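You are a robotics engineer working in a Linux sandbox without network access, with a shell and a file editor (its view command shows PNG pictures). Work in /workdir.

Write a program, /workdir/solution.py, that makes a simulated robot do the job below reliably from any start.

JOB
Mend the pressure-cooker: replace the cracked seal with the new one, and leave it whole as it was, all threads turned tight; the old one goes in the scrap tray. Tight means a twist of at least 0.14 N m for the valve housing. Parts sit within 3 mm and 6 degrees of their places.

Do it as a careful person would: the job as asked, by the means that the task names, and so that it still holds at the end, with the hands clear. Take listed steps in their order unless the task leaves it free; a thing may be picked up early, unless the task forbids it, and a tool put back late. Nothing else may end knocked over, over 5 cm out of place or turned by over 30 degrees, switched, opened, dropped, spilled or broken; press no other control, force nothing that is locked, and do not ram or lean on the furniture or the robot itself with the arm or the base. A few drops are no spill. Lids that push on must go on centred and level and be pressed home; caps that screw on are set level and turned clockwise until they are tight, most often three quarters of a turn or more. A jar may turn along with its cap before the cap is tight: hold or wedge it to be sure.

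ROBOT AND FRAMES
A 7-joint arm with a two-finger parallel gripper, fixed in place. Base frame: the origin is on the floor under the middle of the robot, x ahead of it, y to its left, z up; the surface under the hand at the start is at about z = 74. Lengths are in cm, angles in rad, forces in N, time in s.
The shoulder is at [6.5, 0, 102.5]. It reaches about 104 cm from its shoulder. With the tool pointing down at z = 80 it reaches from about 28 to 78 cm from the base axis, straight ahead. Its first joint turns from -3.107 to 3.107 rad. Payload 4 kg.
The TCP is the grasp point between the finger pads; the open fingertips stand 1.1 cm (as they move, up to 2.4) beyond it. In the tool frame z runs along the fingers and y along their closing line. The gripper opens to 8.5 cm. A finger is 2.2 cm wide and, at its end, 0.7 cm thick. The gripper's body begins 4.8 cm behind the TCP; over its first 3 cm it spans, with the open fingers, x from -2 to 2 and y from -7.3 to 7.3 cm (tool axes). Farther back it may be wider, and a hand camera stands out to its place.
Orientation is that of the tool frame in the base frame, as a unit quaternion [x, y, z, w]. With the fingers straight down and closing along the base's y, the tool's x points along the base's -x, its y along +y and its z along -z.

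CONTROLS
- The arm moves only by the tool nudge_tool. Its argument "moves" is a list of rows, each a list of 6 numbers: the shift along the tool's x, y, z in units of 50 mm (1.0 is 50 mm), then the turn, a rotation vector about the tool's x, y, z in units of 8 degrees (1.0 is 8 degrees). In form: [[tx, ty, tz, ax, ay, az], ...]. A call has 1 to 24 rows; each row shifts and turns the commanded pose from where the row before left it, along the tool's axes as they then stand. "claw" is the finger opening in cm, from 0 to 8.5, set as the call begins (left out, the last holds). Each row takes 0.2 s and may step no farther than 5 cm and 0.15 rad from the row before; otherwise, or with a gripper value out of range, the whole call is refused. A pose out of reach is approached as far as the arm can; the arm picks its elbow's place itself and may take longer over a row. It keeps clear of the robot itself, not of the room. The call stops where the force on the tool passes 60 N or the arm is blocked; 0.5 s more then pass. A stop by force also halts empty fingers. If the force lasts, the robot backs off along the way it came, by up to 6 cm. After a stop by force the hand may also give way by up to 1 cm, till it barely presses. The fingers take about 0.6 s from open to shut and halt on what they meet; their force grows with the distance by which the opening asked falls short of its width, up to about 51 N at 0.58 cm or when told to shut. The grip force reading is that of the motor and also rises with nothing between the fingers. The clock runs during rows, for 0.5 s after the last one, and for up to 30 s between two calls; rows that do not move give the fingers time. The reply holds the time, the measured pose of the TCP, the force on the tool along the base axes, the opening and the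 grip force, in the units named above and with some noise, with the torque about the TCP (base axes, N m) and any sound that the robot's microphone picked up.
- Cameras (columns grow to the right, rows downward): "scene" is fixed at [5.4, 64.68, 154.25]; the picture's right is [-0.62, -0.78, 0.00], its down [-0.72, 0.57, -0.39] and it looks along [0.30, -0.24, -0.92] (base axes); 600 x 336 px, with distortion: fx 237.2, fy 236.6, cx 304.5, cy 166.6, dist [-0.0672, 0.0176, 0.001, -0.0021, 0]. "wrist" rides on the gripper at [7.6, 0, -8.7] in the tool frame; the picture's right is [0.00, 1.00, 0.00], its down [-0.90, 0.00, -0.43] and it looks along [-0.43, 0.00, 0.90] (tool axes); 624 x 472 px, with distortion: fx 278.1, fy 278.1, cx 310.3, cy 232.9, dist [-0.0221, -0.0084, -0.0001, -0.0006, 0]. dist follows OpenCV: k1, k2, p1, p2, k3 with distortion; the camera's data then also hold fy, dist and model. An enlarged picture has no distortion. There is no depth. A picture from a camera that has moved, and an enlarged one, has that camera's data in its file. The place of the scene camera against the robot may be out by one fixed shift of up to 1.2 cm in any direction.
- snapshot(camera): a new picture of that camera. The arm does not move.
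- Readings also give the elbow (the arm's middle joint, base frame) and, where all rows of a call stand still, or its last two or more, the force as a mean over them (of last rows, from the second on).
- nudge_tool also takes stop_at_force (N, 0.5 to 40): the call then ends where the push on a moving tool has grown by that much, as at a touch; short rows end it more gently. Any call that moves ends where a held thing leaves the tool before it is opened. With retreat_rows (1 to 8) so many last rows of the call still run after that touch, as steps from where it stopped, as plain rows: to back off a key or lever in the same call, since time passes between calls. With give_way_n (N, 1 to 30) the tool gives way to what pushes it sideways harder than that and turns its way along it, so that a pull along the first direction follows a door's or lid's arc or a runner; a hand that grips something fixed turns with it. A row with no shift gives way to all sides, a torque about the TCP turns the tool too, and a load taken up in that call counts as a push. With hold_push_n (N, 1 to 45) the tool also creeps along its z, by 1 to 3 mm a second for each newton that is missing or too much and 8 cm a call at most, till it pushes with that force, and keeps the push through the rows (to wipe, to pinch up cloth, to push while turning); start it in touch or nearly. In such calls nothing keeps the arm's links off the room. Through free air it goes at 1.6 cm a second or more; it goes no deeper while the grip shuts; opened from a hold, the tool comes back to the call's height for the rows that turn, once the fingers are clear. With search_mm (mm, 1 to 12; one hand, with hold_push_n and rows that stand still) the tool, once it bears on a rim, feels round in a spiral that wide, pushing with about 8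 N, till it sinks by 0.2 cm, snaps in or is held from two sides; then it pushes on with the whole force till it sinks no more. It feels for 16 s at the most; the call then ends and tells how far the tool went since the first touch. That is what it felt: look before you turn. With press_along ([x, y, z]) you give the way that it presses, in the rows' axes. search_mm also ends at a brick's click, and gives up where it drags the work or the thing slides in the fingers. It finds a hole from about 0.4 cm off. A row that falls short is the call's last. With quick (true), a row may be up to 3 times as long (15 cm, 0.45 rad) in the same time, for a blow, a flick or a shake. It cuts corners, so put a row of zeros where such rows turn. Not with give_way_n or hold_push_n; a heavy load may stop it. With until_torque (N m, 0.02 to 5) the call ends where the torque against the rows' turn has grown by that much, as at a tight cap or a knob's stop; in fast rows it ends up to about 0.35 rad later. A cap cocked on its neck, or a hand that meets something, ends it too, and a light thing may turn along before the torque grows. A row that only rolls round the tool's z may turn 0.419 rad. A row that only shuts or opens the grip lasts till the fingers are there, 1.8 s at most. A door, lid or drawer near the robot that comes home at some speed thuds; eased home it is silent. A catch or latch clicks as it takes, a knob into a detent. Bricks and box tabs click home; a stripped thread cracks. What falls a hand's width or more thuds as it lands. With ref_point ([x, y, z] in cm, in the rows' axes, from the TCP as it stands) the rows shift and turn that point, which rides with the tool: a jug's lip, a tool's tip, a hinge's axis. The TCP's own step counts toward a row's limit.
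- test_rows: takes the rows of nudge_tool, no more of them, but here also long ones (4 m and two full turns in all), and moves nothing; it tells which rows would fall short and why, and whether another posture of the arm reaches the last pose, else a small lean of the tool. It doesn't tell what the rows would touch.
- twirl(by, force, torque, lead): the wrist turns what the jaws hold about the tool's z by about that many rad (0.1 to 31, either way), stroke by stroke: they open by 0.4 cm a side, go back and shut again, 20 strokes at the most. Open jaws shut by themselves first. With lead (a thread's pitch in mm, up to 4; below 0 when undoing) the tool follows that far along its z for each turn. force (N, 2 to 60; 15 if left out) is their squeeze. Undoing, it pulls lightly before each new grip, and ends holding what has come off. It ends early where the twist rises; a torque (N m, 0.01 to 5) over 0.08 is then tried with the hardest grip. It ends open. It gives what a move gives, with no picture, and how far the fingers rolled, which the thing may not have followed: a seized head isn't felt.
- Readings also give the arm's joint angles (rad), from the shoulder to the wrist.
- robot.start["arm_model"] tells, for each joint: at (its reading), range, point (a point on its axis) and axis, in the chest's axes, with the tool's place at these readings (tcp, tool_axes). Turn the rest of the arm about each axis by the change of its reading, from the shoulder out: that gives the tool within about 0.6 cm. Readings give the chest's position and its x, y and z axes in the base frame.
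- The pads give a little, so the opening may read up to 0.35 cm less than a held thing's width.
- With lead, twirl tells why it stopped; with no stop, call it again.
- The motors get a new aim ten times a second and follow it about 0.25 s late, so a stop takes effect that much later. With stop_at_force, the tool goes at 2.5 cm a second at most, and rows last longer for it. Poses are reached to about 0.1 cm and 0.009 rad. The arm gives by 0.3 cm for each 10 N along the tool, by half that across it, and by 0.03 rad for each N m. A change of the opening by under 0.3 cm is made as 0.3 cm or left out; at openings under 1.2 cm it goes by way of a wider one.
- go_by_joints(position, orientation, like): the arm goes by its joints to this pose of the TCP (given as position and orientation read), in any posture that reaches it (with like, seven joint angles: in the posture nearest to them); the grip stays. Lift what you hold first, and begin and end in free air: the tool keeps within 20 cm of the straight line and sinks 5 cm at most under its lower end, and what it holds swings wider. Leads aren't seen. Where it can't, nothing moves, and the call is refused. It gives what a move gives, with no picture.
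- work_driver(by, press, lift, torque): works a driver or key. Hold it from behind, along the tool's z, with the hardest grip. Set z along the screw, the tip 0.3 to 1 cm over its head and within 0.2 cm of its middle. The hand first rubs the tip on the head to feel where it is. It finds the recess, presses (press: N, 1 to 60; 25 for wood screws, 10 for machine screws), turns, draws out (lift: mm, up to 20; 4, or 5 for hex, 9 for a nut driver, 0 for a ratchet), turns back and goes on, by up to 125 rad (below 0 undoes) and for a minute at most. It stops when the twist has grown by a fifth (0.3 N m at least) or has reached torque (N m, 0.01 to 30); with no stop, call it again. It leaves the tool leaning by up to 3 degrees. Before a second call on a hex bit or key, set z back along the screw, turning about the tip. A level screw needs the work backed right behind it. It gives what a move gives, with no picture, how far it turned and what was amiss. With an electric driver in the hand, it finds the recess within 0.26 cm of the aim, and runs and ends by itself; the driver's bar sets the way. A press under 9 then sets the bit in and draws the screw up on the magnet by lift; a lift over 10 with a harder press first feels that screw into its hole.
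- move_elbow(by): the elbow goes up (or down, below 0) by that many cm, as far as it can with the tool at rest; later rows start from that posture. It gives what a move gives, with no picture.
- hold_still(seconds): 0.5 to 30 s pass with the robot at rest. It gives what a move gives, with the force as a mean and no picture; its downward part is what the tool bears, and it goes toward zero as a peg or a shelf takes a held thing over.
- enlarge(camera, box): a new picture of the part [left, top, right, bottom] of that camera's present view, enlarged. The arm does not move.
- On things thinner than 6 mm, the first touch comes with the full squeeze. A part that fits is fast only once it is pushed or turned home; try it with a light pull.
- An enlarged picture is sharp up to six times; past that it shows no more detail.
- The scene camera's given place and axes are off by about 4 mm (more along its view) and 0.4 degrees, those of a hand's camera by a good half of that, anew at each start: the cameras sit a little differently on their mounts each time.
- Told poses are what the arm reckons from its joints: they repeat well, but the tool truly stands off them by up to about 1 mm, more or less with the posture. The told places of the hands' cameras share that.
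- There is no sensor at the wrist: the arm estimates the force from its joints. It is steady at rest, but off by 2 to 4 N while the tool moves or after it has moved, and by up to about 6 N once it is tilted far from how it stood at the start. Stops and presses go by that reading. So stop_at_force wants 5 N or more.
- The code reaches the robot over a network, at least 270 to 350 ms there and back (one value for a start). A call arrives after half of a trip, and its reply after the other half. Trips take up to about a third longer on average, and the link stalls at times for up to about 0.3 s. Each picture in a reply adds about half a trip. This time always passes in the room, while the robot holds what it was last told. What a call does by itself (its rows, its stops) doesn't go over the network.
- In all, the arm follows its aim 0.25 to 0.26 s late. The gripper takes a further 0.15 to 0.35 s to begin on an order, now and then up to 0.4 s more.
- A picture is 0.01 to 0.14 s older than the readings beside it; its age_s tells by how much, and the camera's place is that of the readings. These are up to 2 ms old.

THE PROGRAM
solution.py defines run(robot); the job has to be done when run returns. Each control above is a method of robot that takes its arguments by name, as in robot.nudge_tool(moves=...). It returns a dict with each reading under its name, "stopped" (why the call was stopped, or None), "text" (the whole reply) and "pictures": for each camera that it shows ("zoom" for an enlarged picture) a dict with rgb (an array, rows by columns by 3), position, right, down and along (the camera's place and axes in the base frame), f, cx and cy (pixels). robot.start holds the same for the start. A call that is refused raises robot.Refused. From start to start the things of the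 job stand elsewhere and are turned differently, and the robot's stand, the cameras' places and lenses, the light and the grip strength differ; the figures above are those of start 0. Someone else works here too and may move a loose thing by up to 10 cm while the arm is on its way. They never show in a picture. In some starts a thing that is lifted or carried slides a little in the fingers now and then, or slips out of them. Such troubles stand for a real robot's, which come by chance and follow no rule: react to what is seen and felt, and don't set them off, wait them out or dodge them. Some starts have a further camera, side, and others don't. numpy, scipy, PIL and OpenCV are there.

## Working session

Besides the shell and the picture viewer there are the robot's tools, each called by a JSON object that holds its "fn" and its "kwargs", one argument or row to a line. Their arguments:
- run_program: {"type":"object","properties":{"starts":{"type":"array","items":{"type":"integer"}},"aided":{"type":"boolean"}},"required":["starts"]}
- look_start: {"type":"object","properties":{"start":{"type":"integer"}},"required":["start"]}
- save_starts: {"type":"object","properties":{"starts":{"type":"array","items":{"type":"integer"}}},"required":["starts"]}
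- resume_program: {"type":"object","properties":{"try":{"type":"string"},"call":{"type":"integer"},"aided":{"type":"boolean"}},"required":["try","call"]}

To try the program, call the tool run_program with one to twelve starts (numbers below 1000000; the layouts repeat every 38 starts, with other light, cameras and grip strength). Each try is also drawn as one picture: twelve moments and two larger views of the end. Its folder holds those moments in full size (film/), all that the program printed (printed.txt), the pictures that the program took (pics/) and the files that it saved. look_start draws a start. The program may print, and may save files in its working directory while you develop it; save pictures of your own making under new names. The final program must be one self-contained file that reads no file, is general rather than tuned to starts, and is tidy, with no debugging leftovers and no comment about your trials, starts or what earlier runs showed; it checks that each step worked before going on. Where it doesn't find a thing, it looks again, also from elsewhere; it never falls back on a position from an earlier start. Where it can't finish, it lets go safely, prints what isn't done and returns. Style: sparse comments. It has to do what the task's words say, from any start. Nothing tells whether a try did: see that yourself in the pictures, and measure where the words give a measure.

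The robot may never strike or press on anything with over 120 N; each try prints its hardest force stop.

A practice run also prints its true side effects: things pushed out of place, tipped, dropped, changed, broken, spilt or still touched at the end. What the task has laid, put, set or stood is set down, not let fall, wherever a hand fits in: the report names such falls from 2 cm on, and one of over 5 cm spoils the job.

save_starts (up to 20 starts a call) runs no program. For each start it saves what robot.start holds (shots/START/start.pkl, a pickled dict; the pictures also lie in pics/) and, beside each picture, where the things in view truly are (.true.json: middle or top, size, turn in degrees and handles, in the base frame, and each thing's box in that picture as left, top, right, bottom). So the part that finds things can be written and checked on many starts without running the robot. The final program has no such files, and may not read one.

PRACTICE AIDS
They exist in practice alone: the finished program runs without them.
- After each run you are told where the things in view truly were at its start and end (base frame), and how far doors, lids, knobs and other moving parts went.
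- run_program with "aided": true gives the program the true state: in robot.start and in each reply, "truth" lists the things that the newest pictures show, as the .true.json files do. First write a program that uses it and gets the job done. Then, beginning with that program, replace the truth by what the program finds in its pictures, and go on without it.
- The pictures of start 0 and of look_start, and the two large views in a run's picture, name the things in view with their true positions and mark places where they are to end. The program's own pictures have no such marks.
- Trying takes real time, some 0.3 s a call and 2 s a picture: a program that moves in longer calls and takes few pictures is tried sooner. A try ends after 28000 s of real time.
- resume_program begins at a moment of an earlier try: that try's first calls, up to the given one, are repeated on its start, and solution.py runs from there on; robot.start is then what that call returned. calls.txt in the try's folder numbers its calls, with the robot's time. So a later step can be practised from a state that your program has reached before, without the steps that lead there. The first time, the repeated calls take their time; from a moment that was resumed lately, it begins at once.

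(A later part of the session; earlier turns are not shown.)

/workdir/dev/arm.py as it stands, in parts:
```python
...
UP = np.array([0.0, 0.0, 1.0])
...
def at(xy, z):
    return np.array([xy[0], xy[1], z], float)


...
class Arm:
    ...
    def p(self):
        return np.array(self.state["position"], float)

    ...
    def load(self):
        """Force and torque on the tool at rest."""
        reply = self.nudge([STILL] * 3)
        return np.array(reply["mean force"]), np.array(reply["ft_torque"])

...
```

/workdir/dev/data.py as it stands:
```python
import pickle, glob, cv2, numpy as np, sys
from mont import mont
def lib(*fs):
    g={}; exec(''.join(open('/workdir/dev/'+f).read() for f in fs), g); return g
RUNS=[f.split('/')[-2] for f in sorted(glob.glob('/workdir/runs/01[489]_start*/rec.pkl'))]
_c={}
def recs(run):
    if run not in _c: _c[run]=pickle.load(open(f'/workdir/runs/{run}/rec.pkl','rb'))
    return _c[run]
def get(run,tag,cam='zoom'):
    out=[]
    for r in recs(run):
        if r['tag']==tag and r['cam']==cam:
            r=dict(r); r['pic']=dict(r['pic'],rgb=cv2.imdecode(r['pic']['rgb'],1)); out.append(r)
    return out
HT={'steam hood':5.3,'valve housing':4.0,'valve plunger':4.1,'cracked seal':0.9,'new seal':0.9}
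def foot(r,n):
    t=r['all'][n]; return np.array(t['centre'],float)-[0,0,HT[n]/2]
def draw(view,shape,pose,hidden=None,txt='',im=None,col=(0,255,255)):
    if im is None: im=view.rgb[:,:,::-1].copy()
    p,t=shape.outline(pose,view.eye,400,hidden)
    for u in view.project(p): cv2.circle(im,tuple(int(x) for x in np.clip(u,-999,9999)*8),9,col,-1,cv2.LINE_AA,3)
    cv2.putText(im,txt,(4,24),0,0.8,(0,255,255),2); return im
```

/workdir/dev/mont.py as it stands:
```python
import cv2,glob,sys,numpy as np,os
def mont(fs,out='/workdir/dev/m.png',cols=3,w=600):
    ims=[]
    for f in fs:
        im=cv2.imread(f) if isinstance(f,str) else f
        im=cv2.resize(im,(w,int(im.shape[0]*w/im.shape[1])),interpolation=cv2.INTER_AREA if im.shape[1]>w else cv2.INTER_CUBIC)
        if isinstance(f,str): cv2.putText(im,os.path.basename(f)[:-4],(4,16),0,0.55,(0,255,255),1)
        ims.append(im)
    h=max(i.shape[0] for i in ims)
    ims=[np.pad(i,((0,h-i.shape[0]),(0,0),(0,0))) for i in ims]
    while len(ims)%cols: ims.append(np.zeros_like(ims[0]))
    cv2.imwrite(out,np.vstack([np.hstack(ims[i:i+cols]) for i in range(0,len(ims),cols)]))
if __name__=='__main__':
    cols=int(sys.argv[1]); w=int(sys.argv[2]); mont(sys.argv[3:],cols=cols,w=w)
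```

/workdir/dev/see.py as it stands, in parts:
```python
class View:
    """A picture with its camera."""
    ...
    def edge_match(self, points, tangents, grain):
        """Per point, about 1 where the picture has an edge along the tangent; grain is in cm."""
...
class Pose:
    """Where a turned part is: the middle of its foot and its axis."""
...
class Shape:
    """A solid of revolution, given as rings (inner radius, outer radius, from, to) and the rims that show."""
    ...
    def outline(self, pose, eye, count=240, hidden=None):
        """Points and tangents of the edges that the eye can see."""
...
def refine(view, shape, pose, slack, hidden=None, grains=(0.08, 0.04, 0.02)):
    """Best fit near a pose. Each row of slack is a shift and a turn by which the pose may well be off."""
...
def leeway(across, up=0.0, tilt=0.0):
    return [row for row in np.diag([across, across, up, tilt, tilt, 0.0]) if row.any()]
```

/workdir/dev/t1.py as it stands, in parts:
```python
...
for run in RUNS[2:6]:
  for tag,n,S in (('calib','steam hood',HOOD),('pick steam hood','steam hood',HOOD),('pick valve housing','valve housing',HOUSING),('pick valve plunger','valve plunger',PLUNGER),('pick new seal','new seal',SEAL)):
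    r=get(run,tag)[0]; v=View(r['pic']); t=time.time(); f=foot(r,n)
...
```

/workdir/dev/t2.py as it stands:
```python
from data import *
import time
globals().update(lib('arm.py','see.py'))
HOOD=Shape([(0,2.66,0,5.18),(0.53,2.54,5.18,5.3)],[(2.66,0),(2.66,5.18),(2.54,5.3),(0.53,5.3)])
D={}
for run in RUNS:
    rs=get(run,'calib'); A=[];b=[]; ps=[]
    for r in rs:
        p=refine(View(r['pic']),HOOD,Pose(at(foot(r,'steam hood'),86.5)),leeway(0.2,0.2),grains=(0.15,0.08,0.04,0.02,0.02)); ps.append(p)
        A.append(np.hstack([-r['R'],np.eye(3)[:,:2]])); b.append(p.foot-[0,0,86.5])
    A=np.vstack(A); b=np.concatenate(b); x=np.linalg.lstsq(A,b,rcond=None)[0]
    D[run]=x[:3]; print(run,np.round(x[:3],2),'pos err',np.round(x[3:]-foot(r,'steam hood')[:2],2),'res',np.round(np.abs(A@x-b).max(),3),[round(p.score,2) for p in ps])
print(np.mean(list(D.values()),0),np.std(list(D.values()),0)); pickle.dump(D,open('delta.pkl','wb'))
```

```bash
cd /workdir/dev; sed -i "s#rec.pkl'))\]#rec.pkl')) if '018_start21' not in f]#" data.py; sed -i 's/round(p.score,2)/float(round(p.score,2))/' t2.py; python3 t2.py | tail -21 | cut -c1-100
cat > t3.py <<'EOF'
from data import *
globals().update(lib('arm.py','see.py'))
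D=pickle.load(open('delta.pkl','rb'))
HOOD=Shape([(0,2.66,0,5.18),(0.53,2.54,5.18,5.3)],[(2.66,0),(2.66,5.18),(2.54,5.3),(0.53,5.3)])
HOUSING=Shape([(0,1.96,0,3.6),(0.45,1.92,3.6,3.9),(0.6,1.83,3.9,4.0)],[(1.96,0),(1.92,3.9),(1.83,4.0),(0.6,4.0),(0.45,3.85)])
PLUNGER=Shape([(0,1.1,0,1.0),(0,0.34,1.0,3.98),(0,0.22,3.98,4.1)],[(1.1,0),(1.1,1.0),(0.34,3.98),(0.22,4.1)])
SEAL=Shape([(0.58,1.265,0,0.8),(0.68,1.165,0.8,0.9)],[(1.265,0.05),(1.265,0.8),(1.165,0.9),(0.68,0.9),(0.58,0.8),(0.58,0.05)])
BARE=Shape([(0,2.2,0,0.1),(0,1.45,0.1,1.1),(0,0.53,1.1,2.35),(0,0.4,2.35,2.5)],[(2.2,0.1),(0.53,2.35),(0.4,2.5),(0.29,2.5)])
def prof(S,items,rmax,h0,h1,st=0.02):
    rr,hh=np.meshgrid(np.arange(0.1,rmax,st),np.arange(h1,h0,-st)); acc=np.zeros(rr.shape+(3,)); errs=[]
    for run,r,f in items:
        v=View(r['pic'],r['R']@D[run]); p=refine(v,S,Pose(f),leeway(0.15),grains=(0.08,0.04,0.02)); errs.append([*(r['R'].T@(p.foot-f))[:2],p.score])
        s=v.eye-p.foot; a0=np.arctan2(s[1],s[0])
        for k,an in enumerate((np.linspace(-1.3,1.3,13),np.r_[np.linspace(1.0,1.7,5),np.linspace(-1.7,-1.0,5)],np.linspace(1.7,2*np.pi-1.7,13))):
            an=an+a0; d=np.stack([np.cos(an),np.sin(an),0*an],-1); t=np.stack([-np.sin(an),np.cos(an),0*an],-1)
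            P=p.foot+rr.reshape(-1,1,1)*d+hh.reshape(-1,1,1)*UP
            acc[...,k]+=np.concatenate([v.edge_match(P[i:i+20000],t,0.02).mean(1) for i in range(0,len(P),20000)]).reshape(rr.shape)
    acc/=len(items); print(len(items),np.round(np.mean(errs,0),3),np.round(np.std(errs,0),3))
    for nm,m in (('front+side',(acc[...,0]+acc[...,1])/2),('all',acc.mean(-1))):
        pk=(m==ndimage.maximum_filter(m,7))&(m>0.4)
        print('  ',nm,[(round(float(a),2),round(float(b),2),round(float(c),2)) for a,b,c in sorted(zip(rr[pk],hh[pk],m[pk]),key=lambda x:x[1])])
    im=np.clip(acc*255,0,255).astype(np.uint8); return cv2.resize(im,None,fx=2,fy=2,interpolation=cv2.INTER_NEAREST)
def items(tags,n,z): return [(run,r,at(foot(r,n),z)) for run in RUNS for t in tags for r in get(run,t)]
ims=[prof(HOOD,items(['pick steam hood','around steam hood'],'steam hood',74),3,-0.4,5.7),
prof(HOUSING,items(['pick valve housing','around valve housing'],'valve housing',74),2.3,-0.4,4.4),
prof(PLUNGER,items(['pick valve plunger','around valve plunger'],'valve plunger',74),1.5,-0.4,4.4),
prof(SEAL,items(['pick new seal','around new seal'],'new seal',74),1.5,-0.4,1.4),
prof(BARE,[(run,get(run,'bare')[0],at(foot(get(run,'valve cracked seal')[0],'cracked seal'),87)) for run in RUNS if '23' not in run],2.6,-0.8,3)]
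h=max(i.shape[0] for i in ims); cv2.imwrite('m.png',np.hstack([np.pad(i,((h-i.shape[0],0),(0,6),(0,0))) for i in ims]))
EOF
python3 t3.py
```

```text
018_start27 [0.32 0.07 0.28] pos err [-0.04 -0.08] res 0.038 [0.8, 0.77, 0.67]
018_start3 [-0.02  0.4  -0.07] pos err [0.06 0.06] res 0.033 [0.7, 0.67, 0.79]
018_start4 [-0.5   0.08  0.34] pos err [0.03 0.14] res 0.031 [0.8, 0.72, 0.85]
018_start5 [-0.16  0.09  0.16] pos err [-0.05 -0.14] res 0.012 [0.79, 0.77, 0.85]
018_start6 [-0.2  -0.02 -0.2 ] pos err [-0.04  0.06] res 0.02 [0.79, 0.7, 0.79]
018_start7 [-0.35  0.03  0.49] pos err [0.08 0.08] res 0.029 [0.7, 0.75, 0.82]
018_start8 [-0.07 -0.39 -0.05] pos err [0.12 0.08] res 0.035 [0.69, 0.6, 0.75]
018_start9 [ 0.08  0.19 -0.08] pos err [0.   0.02] res 0.011 [0.8, 0.71, 0.85]
019_start12 [-0.12  0.25 -0.36] pos err [-0.02 -0.04] res 0.019 [0.74, 0.68, 0.75]
019_start13 [-0.08  0.15  0.5 ] pos err [ 0.   -0.03] res 0.035 [0.76, 0.68, 0.77]
019_start14 [-0.03 -0.13  0.27] pos err [ 0.06 -0.02] res 0.012 [0.78, 0.7, 0.81]
019_start16 [-0.02  0.01  0.14] pos err [ 0.06 -0.  ] res 0.022 [0.77, 0.69, 0.82]
019_start17 [-0.29  0.3  -0.01] pos err [0.09 0.01] res 0.029 [0.72, 0.68, 0.81]
019_start18 [-0.13  0.26 -0.01] pos err [-0.04 -0.06] res 0.03 [0.64, 0.65, 0.77]
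019_start19 [-0.25 -0.05  0.13] pos err [0.1  0.03] res 0.031 [0.69, 0.71, 0.82]
019_start20 [ 0.01 -0.06  0.24] pos err [0.02 0.04] res 0.011 [0.72, 0.68, 0.75]
019_start21 [ 0.24 -0.07 -0.07] pos err [-0.06 -0.05] res 0.043 [0.68, 0.6, 0.7]
019_start22 [0.13 0.14 0.3 ] pos err [-0.05  0.05] res 0.015 [0.7, 0.64, 0.75]
019_start23 [-0.28  0.03  0.2 ] pos err [0.04 0.08] res 0.015 [0.73, 0.66, 0.78]
019_start26 [-0.12  0.16  0.3 ] pos err [-0.06 -0.07] res 0.024 [0.77, 0.69, 0.8]
[-0.09343151  0.05762062  0.15113705] [0.1782055  0.16099913 0.22789148]
33 [0.023 0.014 0.631] [0.061 0.06  0.096]
   front+side [(2.64, 0.14, 0.69), (2.66, 4.22, 0.4), (2.64, 5.0, 0.95), (2.56, 5.32, 0.64), (0.5, 5.4, 1.04)]
   all [(2.64, 0.14, 0.44), (2.66, 5.08, 0.85), (2.56, 5.28, 0.73), (0.5, 5.4, 0.96)]
33 [-0.071  0.014  0.427] [0.06  0.072 0.032]
   front+side [(2.0, 0.02, 0.53), (1.92, 3.46, 0.49), (2.02, 3.58, 0.56), (0.48, 3.84, 0.49), (0.6, 4.0, 0.75), (1.94, 4.0, 0.78)]
   all [(2.02, 3.6, 0.43), (0.48, 3.86, 0.6), (0.6, 4.0, 0.78), (1.94, 4.0, 0.79)]
35 [-0.029  0.015  0.611] [0.093 0.067 0.075]
   front+side [(1.1, 0.02, 0.77), (1.12, 0.86, 0.63), (1.1, 1.3, 1.04), (0.72, 1.36, 0.5), (0.94, 1.42, 0.42), (0.36, 1.44, 0.89), (1.04, 1.72, 0.5), (0.38, 3.16, 0.81), (0.38, 3.62, 0.7), (0.36, 3.74, 0.7), (0.36, 3.96, 0.95), (0.2, 4.12, 0.79)]
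   all [(1.1, 0.02, 0.55), (1.04, 0.82, 0.47), (1.12, 0.86, 0.49), (1.1, 1.3, 0.98), (0.72, 1.36, 0.42), (0.36, 1.44, 0.71), (1.0, 1.58, 0.47), (0.38, 3.16, 0.53), (0.38, 3.34, 0.42), (0.38, 3.62, 0.56), (0.36, 3.94, 0.92), (0.2, 4.12, 0.72)]
37 [-0.026  0.015  0.659] [0.063 0.061 0.114]
   front+side [(1.3, 0.18, 1.04), (0.64, 0.84, 1.09), (1.3, 0.9, 1.0)]
   all [(1.3, 0.18, 0.75), (0.66, 0.88, 1.09), (1.28, 0.88, 1.04)]
24 [-0.04   0.004  0.575] [0.078 0.055 0.042]
   front+side [(1.78, -0.7, 0.42), (1.54, -0.64, 0.49), (1.8, -0.16, 0.45), (0.78, -0.14, 0.5), (1.08, -0.08, 0.49), (2.3, 0.02, 0.9), (1.44, 0.04, 0.66), (2.2, 0.12, 1.0), (1.48, 0.4, 0.59), (1.28, 0.42, 0.62), (1.24, 0.64, 0.64), (0.52, 0.88, 0.48), (1.4, 1.02, 0.64), (1.5, 1.02, 0.91), (0.58, 1.06, 0.48), (1.24, 1.08, 0.91), (2.2, 1.18, 0.43), (0.54, 1.28, 0.47), (1.42, 1.48, 0.59), (1.32, 1.78, 0.51), (0.6, 2.34, 0.88), (0.44, 2.5, 0.85), (0.3, 2.56, 0.61)]
   all [(2.3, 0.02, 0.82), (2.2, 0.1, 0.84), (1.46, 0.14, 0.51), (1.48, 0.4, 0.53), (1.3, 0.48, 0.53), (1.36, 0.64, 0.55), (1.5, 1.02, 0.85), (1.24, 1.1, 0.83), (1.38, 1.62, 0.42), (1.48, 1.62, 0.42), (1.32, 1.78, 0.41), (0.6, 2.34, 0.77), (0.44, 2.5, 0.78), (0.3, 2.52, 0.68)]
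```

View /workdir/dev/m.png

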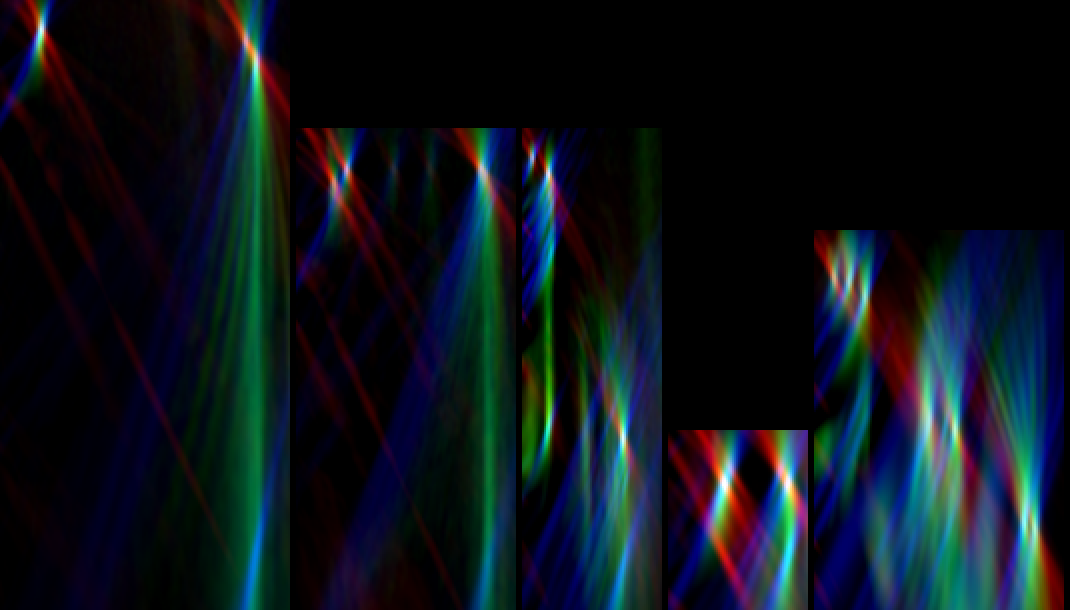

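```bash
cd /workdir/dev; cat > t4.py <<'EOF'
from data import *
globals().update(lib('arm.py','see.py'))
M=dict(
hood=([(0,2.64,0,5.15),(0.5,2.52,5.15,5.3)],[(2.64,0.05),(2.64,5.1),(2.54,5.3),(0.5,5.3)]),
housing=([(0,1.98,0,3.55),(0.45,1.93,3.55,3.85),(0.6,1.9,3.85,4.0)],[(2.0,0),(2.0,3.55),(1.92,4.0),(0.6,4.0),(0.48,3.85)]),
plunger=([(0,1.09,0,1.28),(0,0.34,1.28,3.95),(0,0.2,3.95,4.1)],[(1.1,0),(1.1,0.86),(1.1,1.3),(0.36,1.4),(0.38,3.16),(0.38,3.62),(0.36,3.95),(0.2,4.1)]),
seal=([(0.55,1.29,0.05,0.8),(0.66,1.2,0.8,0.9)],[(1.3,0.1),(1.3,0.8),(1.2,0.9),(0.65,0.9),(0.55,0.8),(0.55,0.1)]),
bare=([(0,2.2,0,0.08),(0,1.45,0.08,1.0),(0,0.5,1.0,2.3),(0,0.42,2.3,2.5)],[(2.3,0.02),(2.2,0.12),(1.5,1.02),(1.24,1.1),(0.6,2.34),(0.44,2.5),(0.3,2.5)]))
def items(tags,n,z): return [(run,r,at(foot(r,n),z)) for run in RUNS for t in tags for r in get(run,t)]
I=dict(hood=items(['pick steam hood','around steam hood','parked steam hood'],'steam hood',74)+items(['calib'],'steam hood',86.5)[::2],
housing=items(['pick valve housing','around valve housing','parked valve housing'],'valve housing',74),
plunger=items(['pick valve plunger','around valve plunger','parked valve plunger'],'valve plunger',74),
seal=items(['pick new seal','around new seal'],'new seal',74),
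bare=[(run,get(run,'bare')[0],at(foot(get(run,'valve cracked seal')[0],'cracked seal'),87)) for run in RUNS if '23' not in run])
CAL={run:get(run,'calib') for run in RUNS}
for it in range(3):
    D={}
    for run in RUNS:
        A=[];b=[]
        for r in CAL[run]:
            p=refine(View(r['pic']),Shape(*M['hood']),Pose(at(foot(r,'steam hood'),86.5)),leeway(0.2,0.2),grains=(0.15,0.08,0.04,0.02,0.02))
            A.append(np.hstack([-r['R'],np.eye(3)[:,:2]])); b.append(p.foot-[0,0,86.5])
        D[run]=np.linalg.lstsq(np.vstack(A),np.concatenate(b),rcond=None)[0][:3]
    m=np.mean(list(D.values()),0); print('mean delta',np.round(m,3)); pickle.dump(D,open('delta.pkl','wb'))
    for run in D: D[run]=D[run]-m[2]/0.86*np.array([-0.5,0,0.86])
    for name in (M if it else ['hood']):
        rings,rims=M[name]; S=Shape(rings,rims); dr,dh=np.meshgrid(np.arange(-0.05,0.051,0.005),np.arange(-0.08,0.081,0.01)); acc=np.zeros((len(rims),)+dr.shape); errs=[]; cnt=np.zeros(len(rims))
        for run,r,f in I[name]:
            v=View(r['pic'],r['R']@D[run]); p=refine(v,S,Pose(f),leeway(0.15),grains=(0.08,0.04,0.02)); errs.append([*(r['R'].T@(p.foot-f))[:2],p.score])
            if p.score<0.3: continue
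            P,T=S.outline(p,v.eye,700); rad=(P-p.foot)*[1,1,0]; rr=np.linalg.norm(rad,axis=1)
            for k,(r0,h0) in enumerate(rims):
                s=(abs(rr-r0)<1e-4)&(abs(P[:,2]-p.foot[2]-h0)<1e-4)
                if s.sum()>1: acc[k]+=v.edge_match(P[s]+dr.reshape(-1,1,1)*rad[s]/r0+dh.reshape(-1,1,1)*UP,T[s],0.02).sum(1).reshape(dr.shape); cnt[k]+=s.sum()
        new=[]; sc=[]
        for k,(r0,h0) in enumerate(rims):
            a=acc[k]/max(cnt[k],1)-2*(dr**2+dh**2); i=a.argmax(); new.append((round(float(r0+dr.flat[i]),3),round(float(h0+dh.flat[i]),3))); sc.append(round(float(a.flat[i]),2))
        M[name]=(rings,new); print(name,np.round(np.mean(errs,0),3),np.round(np.std(errs,0),3),new,sc)
EOF
python3 t4.py
```

```text
mean delta [-0.13   0.056  0.236]
hood [0.053 0.004 0.568] [0.08  0.06  0.065] [(2.655, 0.13), (2.66, 5.13), (2.565, 5.38), (0.475, 5.38)] [0.81, 0.67, 0.63, 0.48]
mean delta [-0.076  0.056  0.065]
hood [0.028 0.01  0.808] [0.062 0.06  0.082] [(2.665, 0.2), (2.675, 5.17), (2.565, 5.38), (0.5, 5.46)] [1.01, 0.89, 0.94, 0.72]
housing [-0.076  0.012  0.546] [0.068 0.075 0.06 ] [(2.01, -0.0), (2.035, 3.63), (1.955, 4.04), (0.6, 4.04), (0.505, 3.84)] [0.6, 0.54, 0.81, 0.84, 0.74]
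plunger [-0.071  0.009  0.808] [0.07  0.068 0.04 ] [(1.11, -0.01), (1.135, 0.85), (1.11, 1.29), (0.36, 1.4), (0.385, 3.17), (0.385, 3.63), (0.36, 3.96), (0.195, 4.12)] [0.88, 0.7, 1.1, 0.89, 0.77, 0.78, 1.06, 0.88]
seal [-0.07  -0.002  0.727] [0.067 0.063 0.129] [(1.315, 0.12), (1.31, 0.85), (1.235, 0.97), (0.66, 0.85), (0.6, 0.72), (0.6, 0.18)] [1.19, 1.16, 0.97, 1.18, 0.65, 0.71]
bare [-0.079 -0.012  0.827] [0.061 0.053 0.042] [(2.32, 0.03), (2.205, 0.11), (1.515, 1.03), (1.25, 1.1), (0.605, 2.37), (0.445, 2.53), (0.29, 2.57)] [0.91, 0.92, 0.99, 0.91, 0.93, 0.93, 0.9]
mean delta [-0.068  0.056  0.047]
hood [0.024 0.011 0.864] [0.062 0.059 0.082] [(2.67, 0.22), (2.675, 5.17), (2.565, 5.38), (0.51, 5.5)] [1.02, 0.9, 0.94, 0.87]
housing [-0.073  0.007  0.717] [0.062 0.069 0.056] [(2.02, 0.03), (2.055, 3.71), (1.955, 4.05), (0.6, 4.04), (0.48, 3.9)] [0.66, 0.53, 0.96, 0.99, 0.8]
plunger [-0.072  0.01   0.851] [0.068 0.068 0.036] [(1.11, -0.0), (1.135, 0.86), (1.11, 1.29), (0.36, 1.4), (0.385, 3.17), (0.39, 3.64), (0.36, 3.96), (0.195, 4.12)] [0.87, 0.67, 1.11, 0.9, 0.77, 0.78, 1.06, 0.86]
seal [-0.075  0.     1.004] [0.067 0.062 0.168] [(1.315, 0.12), (1.31, 0.85), (1.235, 0.97), (0.66, 0.85), (0.65, 0.8), (0.64, 0.15)] [1.19, 1.17, 1.0, 1.19, 1.01, 1.04]
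bare [-0.08  -0.011  0.894] [0.062 0.052 0.051] [(2.32, 0.03), (2.205, 0.11), (1.51, 1.03), (1.25, 1.1), (0.61, 2.37), (0.445, 2.53), (0.29, 2.58)] [0.91, 0.92, 0.99, 0.91, 0.93, 0.94, 0.91]
```

```bash
cd /workdir/dev; python3 - <<'EOF'
from data import *
from collections import Counter
for tag,n in [('calib','steam hood'),('pick steam hood','steam hood'),('valve valve housing','valve housing'),('pick valve housing','valve housing'),('valve valve plunger','valve plunger'),('pick valve plunger','valve plunger'),('valve cracked seal','cracked seal'),('pick new seal','new seal'),('fitted new seal','new seal'),('fitted valve plunger','valve plunger'),('fitted valve housing','valve housing'),('perched steam hood','steam hood'),('fitted steam hood','steam hood'),('on valve housing','valve housing'),('bare','pressure cooker'),('survey','leaflet')]:
    print(tag,Counter((t['centre'][2],*t['foot_top_z'],*t['size']) for run in RUNS for r in recs(run) if r['tag']==tag and n in r['all'] for t in [r['all'][n]]).most_common(3))
EOF
```

```text
calib [((89.2, 86.5, 91.8, 5.4, 5.2, 5.3), 150)]
pick steam hood [((76.6, 74.0, 79.3, 5.4, 5.2, 5.3), 44)]
valve valve housing [((89.1, 87.1, 91.1, 4.0, 4.0, 4.0), 50)]
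pick valve housing [((76.0, 74.0, 78.0, 4.0, 4.0, 4.0), 44)]
valve valve plunger [((91.1, 89.0, 93.1, 2.2, 2.2, 4.1), 50)]
pick valve plunger [((76.0, 74.0, 78.1, 2.2, 2.2, 4.1), 48)]
valve cracked seal [((88.6, 88.1, 89.0, 2.6, 2.5, 0.9), 50)]
pick new seal [((74.4, 74.0, 74.9, 2.6, 2.5, 0.9), 50), ((74.5, 74.0, 74.9, 2.6, 2.5, 0.9), 1)]
fitted new seal [((88.6, 88.1, 89.0, 2.6, 2.5, 0.9), 36), ((88.8, 88.4, 89.3, 2.6, 2.5, 0.9), 4), ((89.4, 88.2, 90.6, 2.6, 2.5, 0.9), 2)]
fitted valve plunger [((91.0, 89.0, 93.1, 2.2, 2.2, 4.1), 20), ((91.1, 89.0, 93.1, 2.2, 2.2, 4.1), 14), ((91.3, 89.3, 93.4, 2.2, 2.2, 4.1), 4)]
fitted valve housing [((89.1, 87.1, 91.1, 4.0, 4.0, 4.0), 44)]
perched steam hood [((89.3, 86.6, 91.9, 5.4, 5.2, 5.3), 11)]
fitted steam hood [((89.2, 86.5, 91.8, 5.4, 5.2, 5.3), 38), ((89.3, 86.6, 91.9, 5.4, 5.2, 5.3), 6)]
on valve housing [((89.7, 87.7, 91.7, 4.0, 4.0, 4.0), 21), ((90.0, 88.0, 92.0, 4.0, 4.0, 4.0), 1)]
bare [((81.8, 74.0, 89.5, 37.0, 21.4, 15.5), 65), ((81.7, 74.0, 89.5, 37.0, 21.4, 15.5), 9)]
survey [((87.3, 74.0, 100.5, 42.0, 19.3, 26.5), 2)]
```

```bash
cd /workdir/dev; python3 - <<'EOF'
s=open('t4.py').read()
a=s.index("M=dict("); b=s.index("def items")
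s=s[:a]+"""M=dict(
hood=([(0,2.68,0,5.1),(0.5,2.56,5.1,5.3)],[(2.70,0.08),(2.70,5.08),(2.59,5.3),(0.515,5.42)]),
housing=([(0,1.98,0,3.55),(0.45,1.93,3.55,3.85),(0.6,1.9,3.85,4.0)],[(2.0,0),(2.04,3.65),(1.95,4.0),(0.6,4.0),(0.48,3.87)]),
plunger=([(0,1.09,0,1.28),(0,0.34,1.28,3.95),(0,0.2,3.95,4.1)],[(1.1,0),(1.12,0.86),(1.1,1.3),(0.36,1.4),(0.38,3.16),(0.38,3.62),(0.36,3.95),(0.2,4.1)]),
seal=([(0.62,1.29,0.05,0.8),(0.66,1.2,0.8,0.9)],[(1.3,0.1),(1.3,0.8),(1.2,0.9),(0.74,0.9),(0.65,0.8),(0.64,0.1)]),
bare=([(0,2.2,0,0.08),(0,1.45,0.08,1.0),(0,0.5,1.0,2.3),(0,0.42,2.3,2.5)],[(2.3,0.02),(2.2,0.11),(1.5,1.02),(1.24,1.1),(0.6,2.35),(0.44,2.5),(0.29,2.53)]))
"""+s[b:]
s=s.replace("    for run in D: D[run]=D[run]-m[2]/0.86*np.array([-0.5,0,0.86])\n","").replace("range(3)","range(1)").replace("(M if it else ['hood'])","M").replace("86.5)","86.53)").replace("86.5]","86.53]")
open('t4.py','w').write(s)
EOF
python3 t4.py
```

```text
mean delta [ 0.009  0.057 -0.032]
hood [0.011 0.012 0.91 ] [0.063 0.06  0.074] [(2.695, 0.1), (2.7, 5.08), (2.59, 5.29), (0.515, 5.42)] [1.04, 0.92, 0.93, 0.89]
housing [-0.057  0.009  0.63 ] [0.071 0.071 0.083] [(2.025, -0.01), (2.075, 3.73), (1.96, 4.02), (0.605, 4.02), (0.48, 3.88)] [0.62, 0.52, 0.92, 0.98, 0.8]
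plunger [-0.036  0.011  0.8  ] [0.07  0.068 0.049] [(1.11, -0.01), (1.14, 0.87), (1.115, 1.29), (0.36, 1.4), (0.385, 3.17), (0.385, 3.64), (0.36, 3.97), (0.195, 4.13)] [0.88, 0.68, 1.1, 0.89, 0.77, 0.78, 1.06, 0.87]
seal [-0.067  0.003  0.873] [0.071 0.062 0.155] [(1.325, 0.08), (1.315, 0.81), (1.24, 0.93), (0.69, 0.82), (0.665, 0.81), (0.645, 0.11)] [1.18, 1.16, 0.98, 0.96, 1.18, 1.0]
bare [-0.045 -0.011  0.809] [0.06  0.052 0.042] [(2.325, 0.03), (2.21, 0.11), (1.515, 1.03), (1.25, 1.1), (0.61, 2.37), (0.445, 2.53), (0.29, 2.58)] [0.91, 0.92, 0.99, 0.91, 0.93, 0.93, 0.9]
```

```bash
cd /workdir && ls && ls dev && cat dev/arm.py
```

```text
dev
pics
runs
shots
solution.py
start0
aid1.py
arm.py
data.py
delta.pkl
devarm.py
e1.py
e10.py
e11.py
e12.py
e13.py
e2.py
e3.py
e4.py
e5.py
e6.py
e7.py
e8.py
e9.py
lg.sh
lib0.py
m.png
maps.py
mk.sh
mont.py
rec.py
scenes0.png
scenes12.png
scenes24.png
scenes36.png
see.py
summ.py
t1.py
t2.py
t3.py
t4.py
util.py
import cv2
import numpy as np
from scipy import ndimage, optimize
from scipy.spatial.transform import Rotation

UP = np.array([0.0, 0.0, 1.0])
TABLE = 74.0
WRIST = 30.95      # last bending joint to TCP
STRETCH = 72.3     # comfortable shoulder-to-wrist distance
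STILL = [0.0] * 6


class Trouble(Exception):
    """A step did not work; the state has to be looked at again."""


def unit(v):
    return np.asarray(v, float) / np.linalg.norm(v)


def wrap(angle):
    return (angle + np.pi) % (2 * np.pi) - np.pi


def at(xy, z):
    return np.array([xy[0], xy[1], z], float)


def heading(angle):
    return np.array([np.cos(angle), np.sin(angle), 0.0])


def turn_by(rotvec):
    return Rotation.from_rotvec(rotvec).as_matrix()


def swing(a, b):
    """Rotation vector of the shortest turn from direction a to direction b."""
    axis = np.cross(a, b)
    sine = np.linalg.norm(axis)
    return axis * np.arctan2(sine, a @ b) / max(sine, 1e-9)


def pointing_down(yaw):
    return np.column_stack([heading(yaw), heading(yaw - np.pi / 2), -UP])


def tip_reach(gap):
    """How far the fingertips stand beyond the TCP at this opening."""
    return np.sqrt(5.715 ** 2 - (gap / 2 - 0.52) ** 2) - 3.3


class Arm:
    def __init__(self, robot):
        self.robot = robot
        self.state = robot.start
        self.shoulder = np.array(robot.start["chest position"]) + [6.0, 0.0, 0.0]

    def call(self, control, **args):
        reply = getattr(self.robot, control)(**args)
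        if "position" in reply:
            self.state = reply
        return reply

    @property
    def p(self):
        return np.array(self.state["position"], float)

    @property
    def R(self):
        return Rotation.from_quat(self.state["orientation"]).as_matrix()

    @property
    def gap(self):
        return self.state["finger_gap"]

    @property
    def joints(self):
        return np.array(self.state["joint angles"])

    def bearing(self, p):
        return np.arctan2(p[1] - self.shoulder[1], p[0] - self.shoulder[0])

    def radius(self, p):
        return np.hypot(p[1] - self.shoulder[1], p[0] - self.shoulder[0])

    def stretch(self, p, R):
        return np.linalg.norm(p - WRIST * R[:, 2] - self.shoulder)

    def lean_out(self, p, R, limit=STRETCH):
        """R, leaned away from the robot as far as reaching p demands."""
        axis = heading(self.bearing(p) - np.pi / 2)
        for lean in np.arange(0, 1.1, 0.004):
            leaned = turn_by(axis * lean) @ R
            if self.stretch(p, leaned) <= limit:
                break
        return leaned

    def facing(self, p, roll=0.0):
        """Fingers down; at roll 0 the camera is on the side away from the robot."""
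        return pointing_down(self.bearing(p) + roll)

    def split(self, p, R):
        tilt = swing(-UP, R[:, 2])
        x = turn_by(-tilt) @ R[:, 0]
        return tilt, wrap(np.arctan2(x[1], x[0]) - self.bearing(p))

    def roll_now(self):
        j = self.joints
        guess = j[6] - 0.5 * j[2]
        return guess + wrap(self.split(self.p, self.R)[1] - guess)

    def rows(self, poses, step):
        rows, p0, R0 = [], self.p, self.R
        for p1, R1 in poses:
            turn = Rotation.from_matrix(R0.T @ R1).as_rotvec()
            n = int(max(np.linalg.norm(p1 - p0) / step, np.linalg.norm(turn) / 0.145)) + 1
            for i in range(n):
                shift = (R0 @ turn_by(turn * i / n)).T @ (p1 - p0) / n
                rows.append([float(v) for v in (*shift / 5, *turn / n / np.radians(8))])
            p0, R0 = p1, R1
        return rows

    def nudge(self, rows, **options):
        for i in range(0, len(rows), 24):
            reply = self.call("nudge_tool", moves=rows[i:i + 24], **options)
            if reply["stopped"] or "out of reach" in reply["text"]:
                break
        return reply

    def line(self, p, R=None, step=2.0, **options):
        return self.nudge(self.rows([(p, self.R if R is None else R)], step), **options)

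    def settle(self, p, R, within=0.06, tries=4):
        """The joints move in small steps, so the last fraction of a millimetre takes a few goes."""
        for _ in range(tries):
            miss = p - self.p
            tilt = np.linalg.norm(swing(self.R[:, 2], R[:, 2]))
            if np.hypot(*miss[:2]) < within and abs(miss[2]) < 2 * within and tilt < 0.008:
                return
            gain = 1.0 if np.linalg.norm(miss) > 0.2 else 0.6
            self.line(self.p + gain * miss, R if tilt > 0.004 else self.R, step=1.0)

    def travel(self, points, R, step=3.5, **options):
        """Follow a polyline through free air, ending in orientation R."""
        points = np.array([self.p, *points])
        run = np.r_[0, np.cumsum(np.linalg.norm(np.diff(points, axis=0), axis=1) + 1e-6)]
        (tilt0, _), roll0 = self.split(self.p, self.R), self.roll_now()
        tilt1, roll1 = self.split(points[-1], R)
        limit = max(STRETCH, self.stretch(self.p, self.R), self.stretch(points[-1], R)) + 0.02
        sweep = abs(roll1 - roll0) + np.linalg.norm(tilt1 - tilt0)
        n = int(max(run[-1] / step, sweep / 0.13) * 1.05) + 1
        poses = []
        for s in np.linspace(0, 1, n + 1)[1:]:
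            p = np.array([np.interp(s * run[-1], run, c) for c in points.T])
            between = turn_by(tilt0 + s * (tilt1 - tilt0)) @ self.facing(p, roll0 + s * (roll1 - roll0))
            poses.append((p, self.lean_out(p, between, limit)))
        reply = self.nudge(self.rows(poses, 4.8), **options)
        if reply["stopped"] or np.linalg.norm(self.p - points[-1]) > 1.5:
            raise Trouble("the arm did not arrive")

    def grip(self, gap):
        self.nudge([STILL], claw=gap)
        return self.gap

    def load(self):
        """Force and torque on the tool at rest."""
        reply = self.nudge([STILL] * 3)
        return np.array(reply["mean force"]), np.array(reply["ft_torque"])

    def roll(self, angle, rate=0.24, lead=0.0, **options):
        """Turn about the tool's z (clockwise from above if positive), following a thread's lead."""
        n = int(abs(angle) / rate) + 1
        turn = [0.0] * 5 + [float(angle / n / np.radians(8))]
        rows = [turn] * n
        if lead:
            rows.insert(n // 2, [0.0, 0.0, float(lead * angle / (2 * np.pi) / 5), 0.0, 0.0, 0.0])
        return self.nudge(rows, **options)
```

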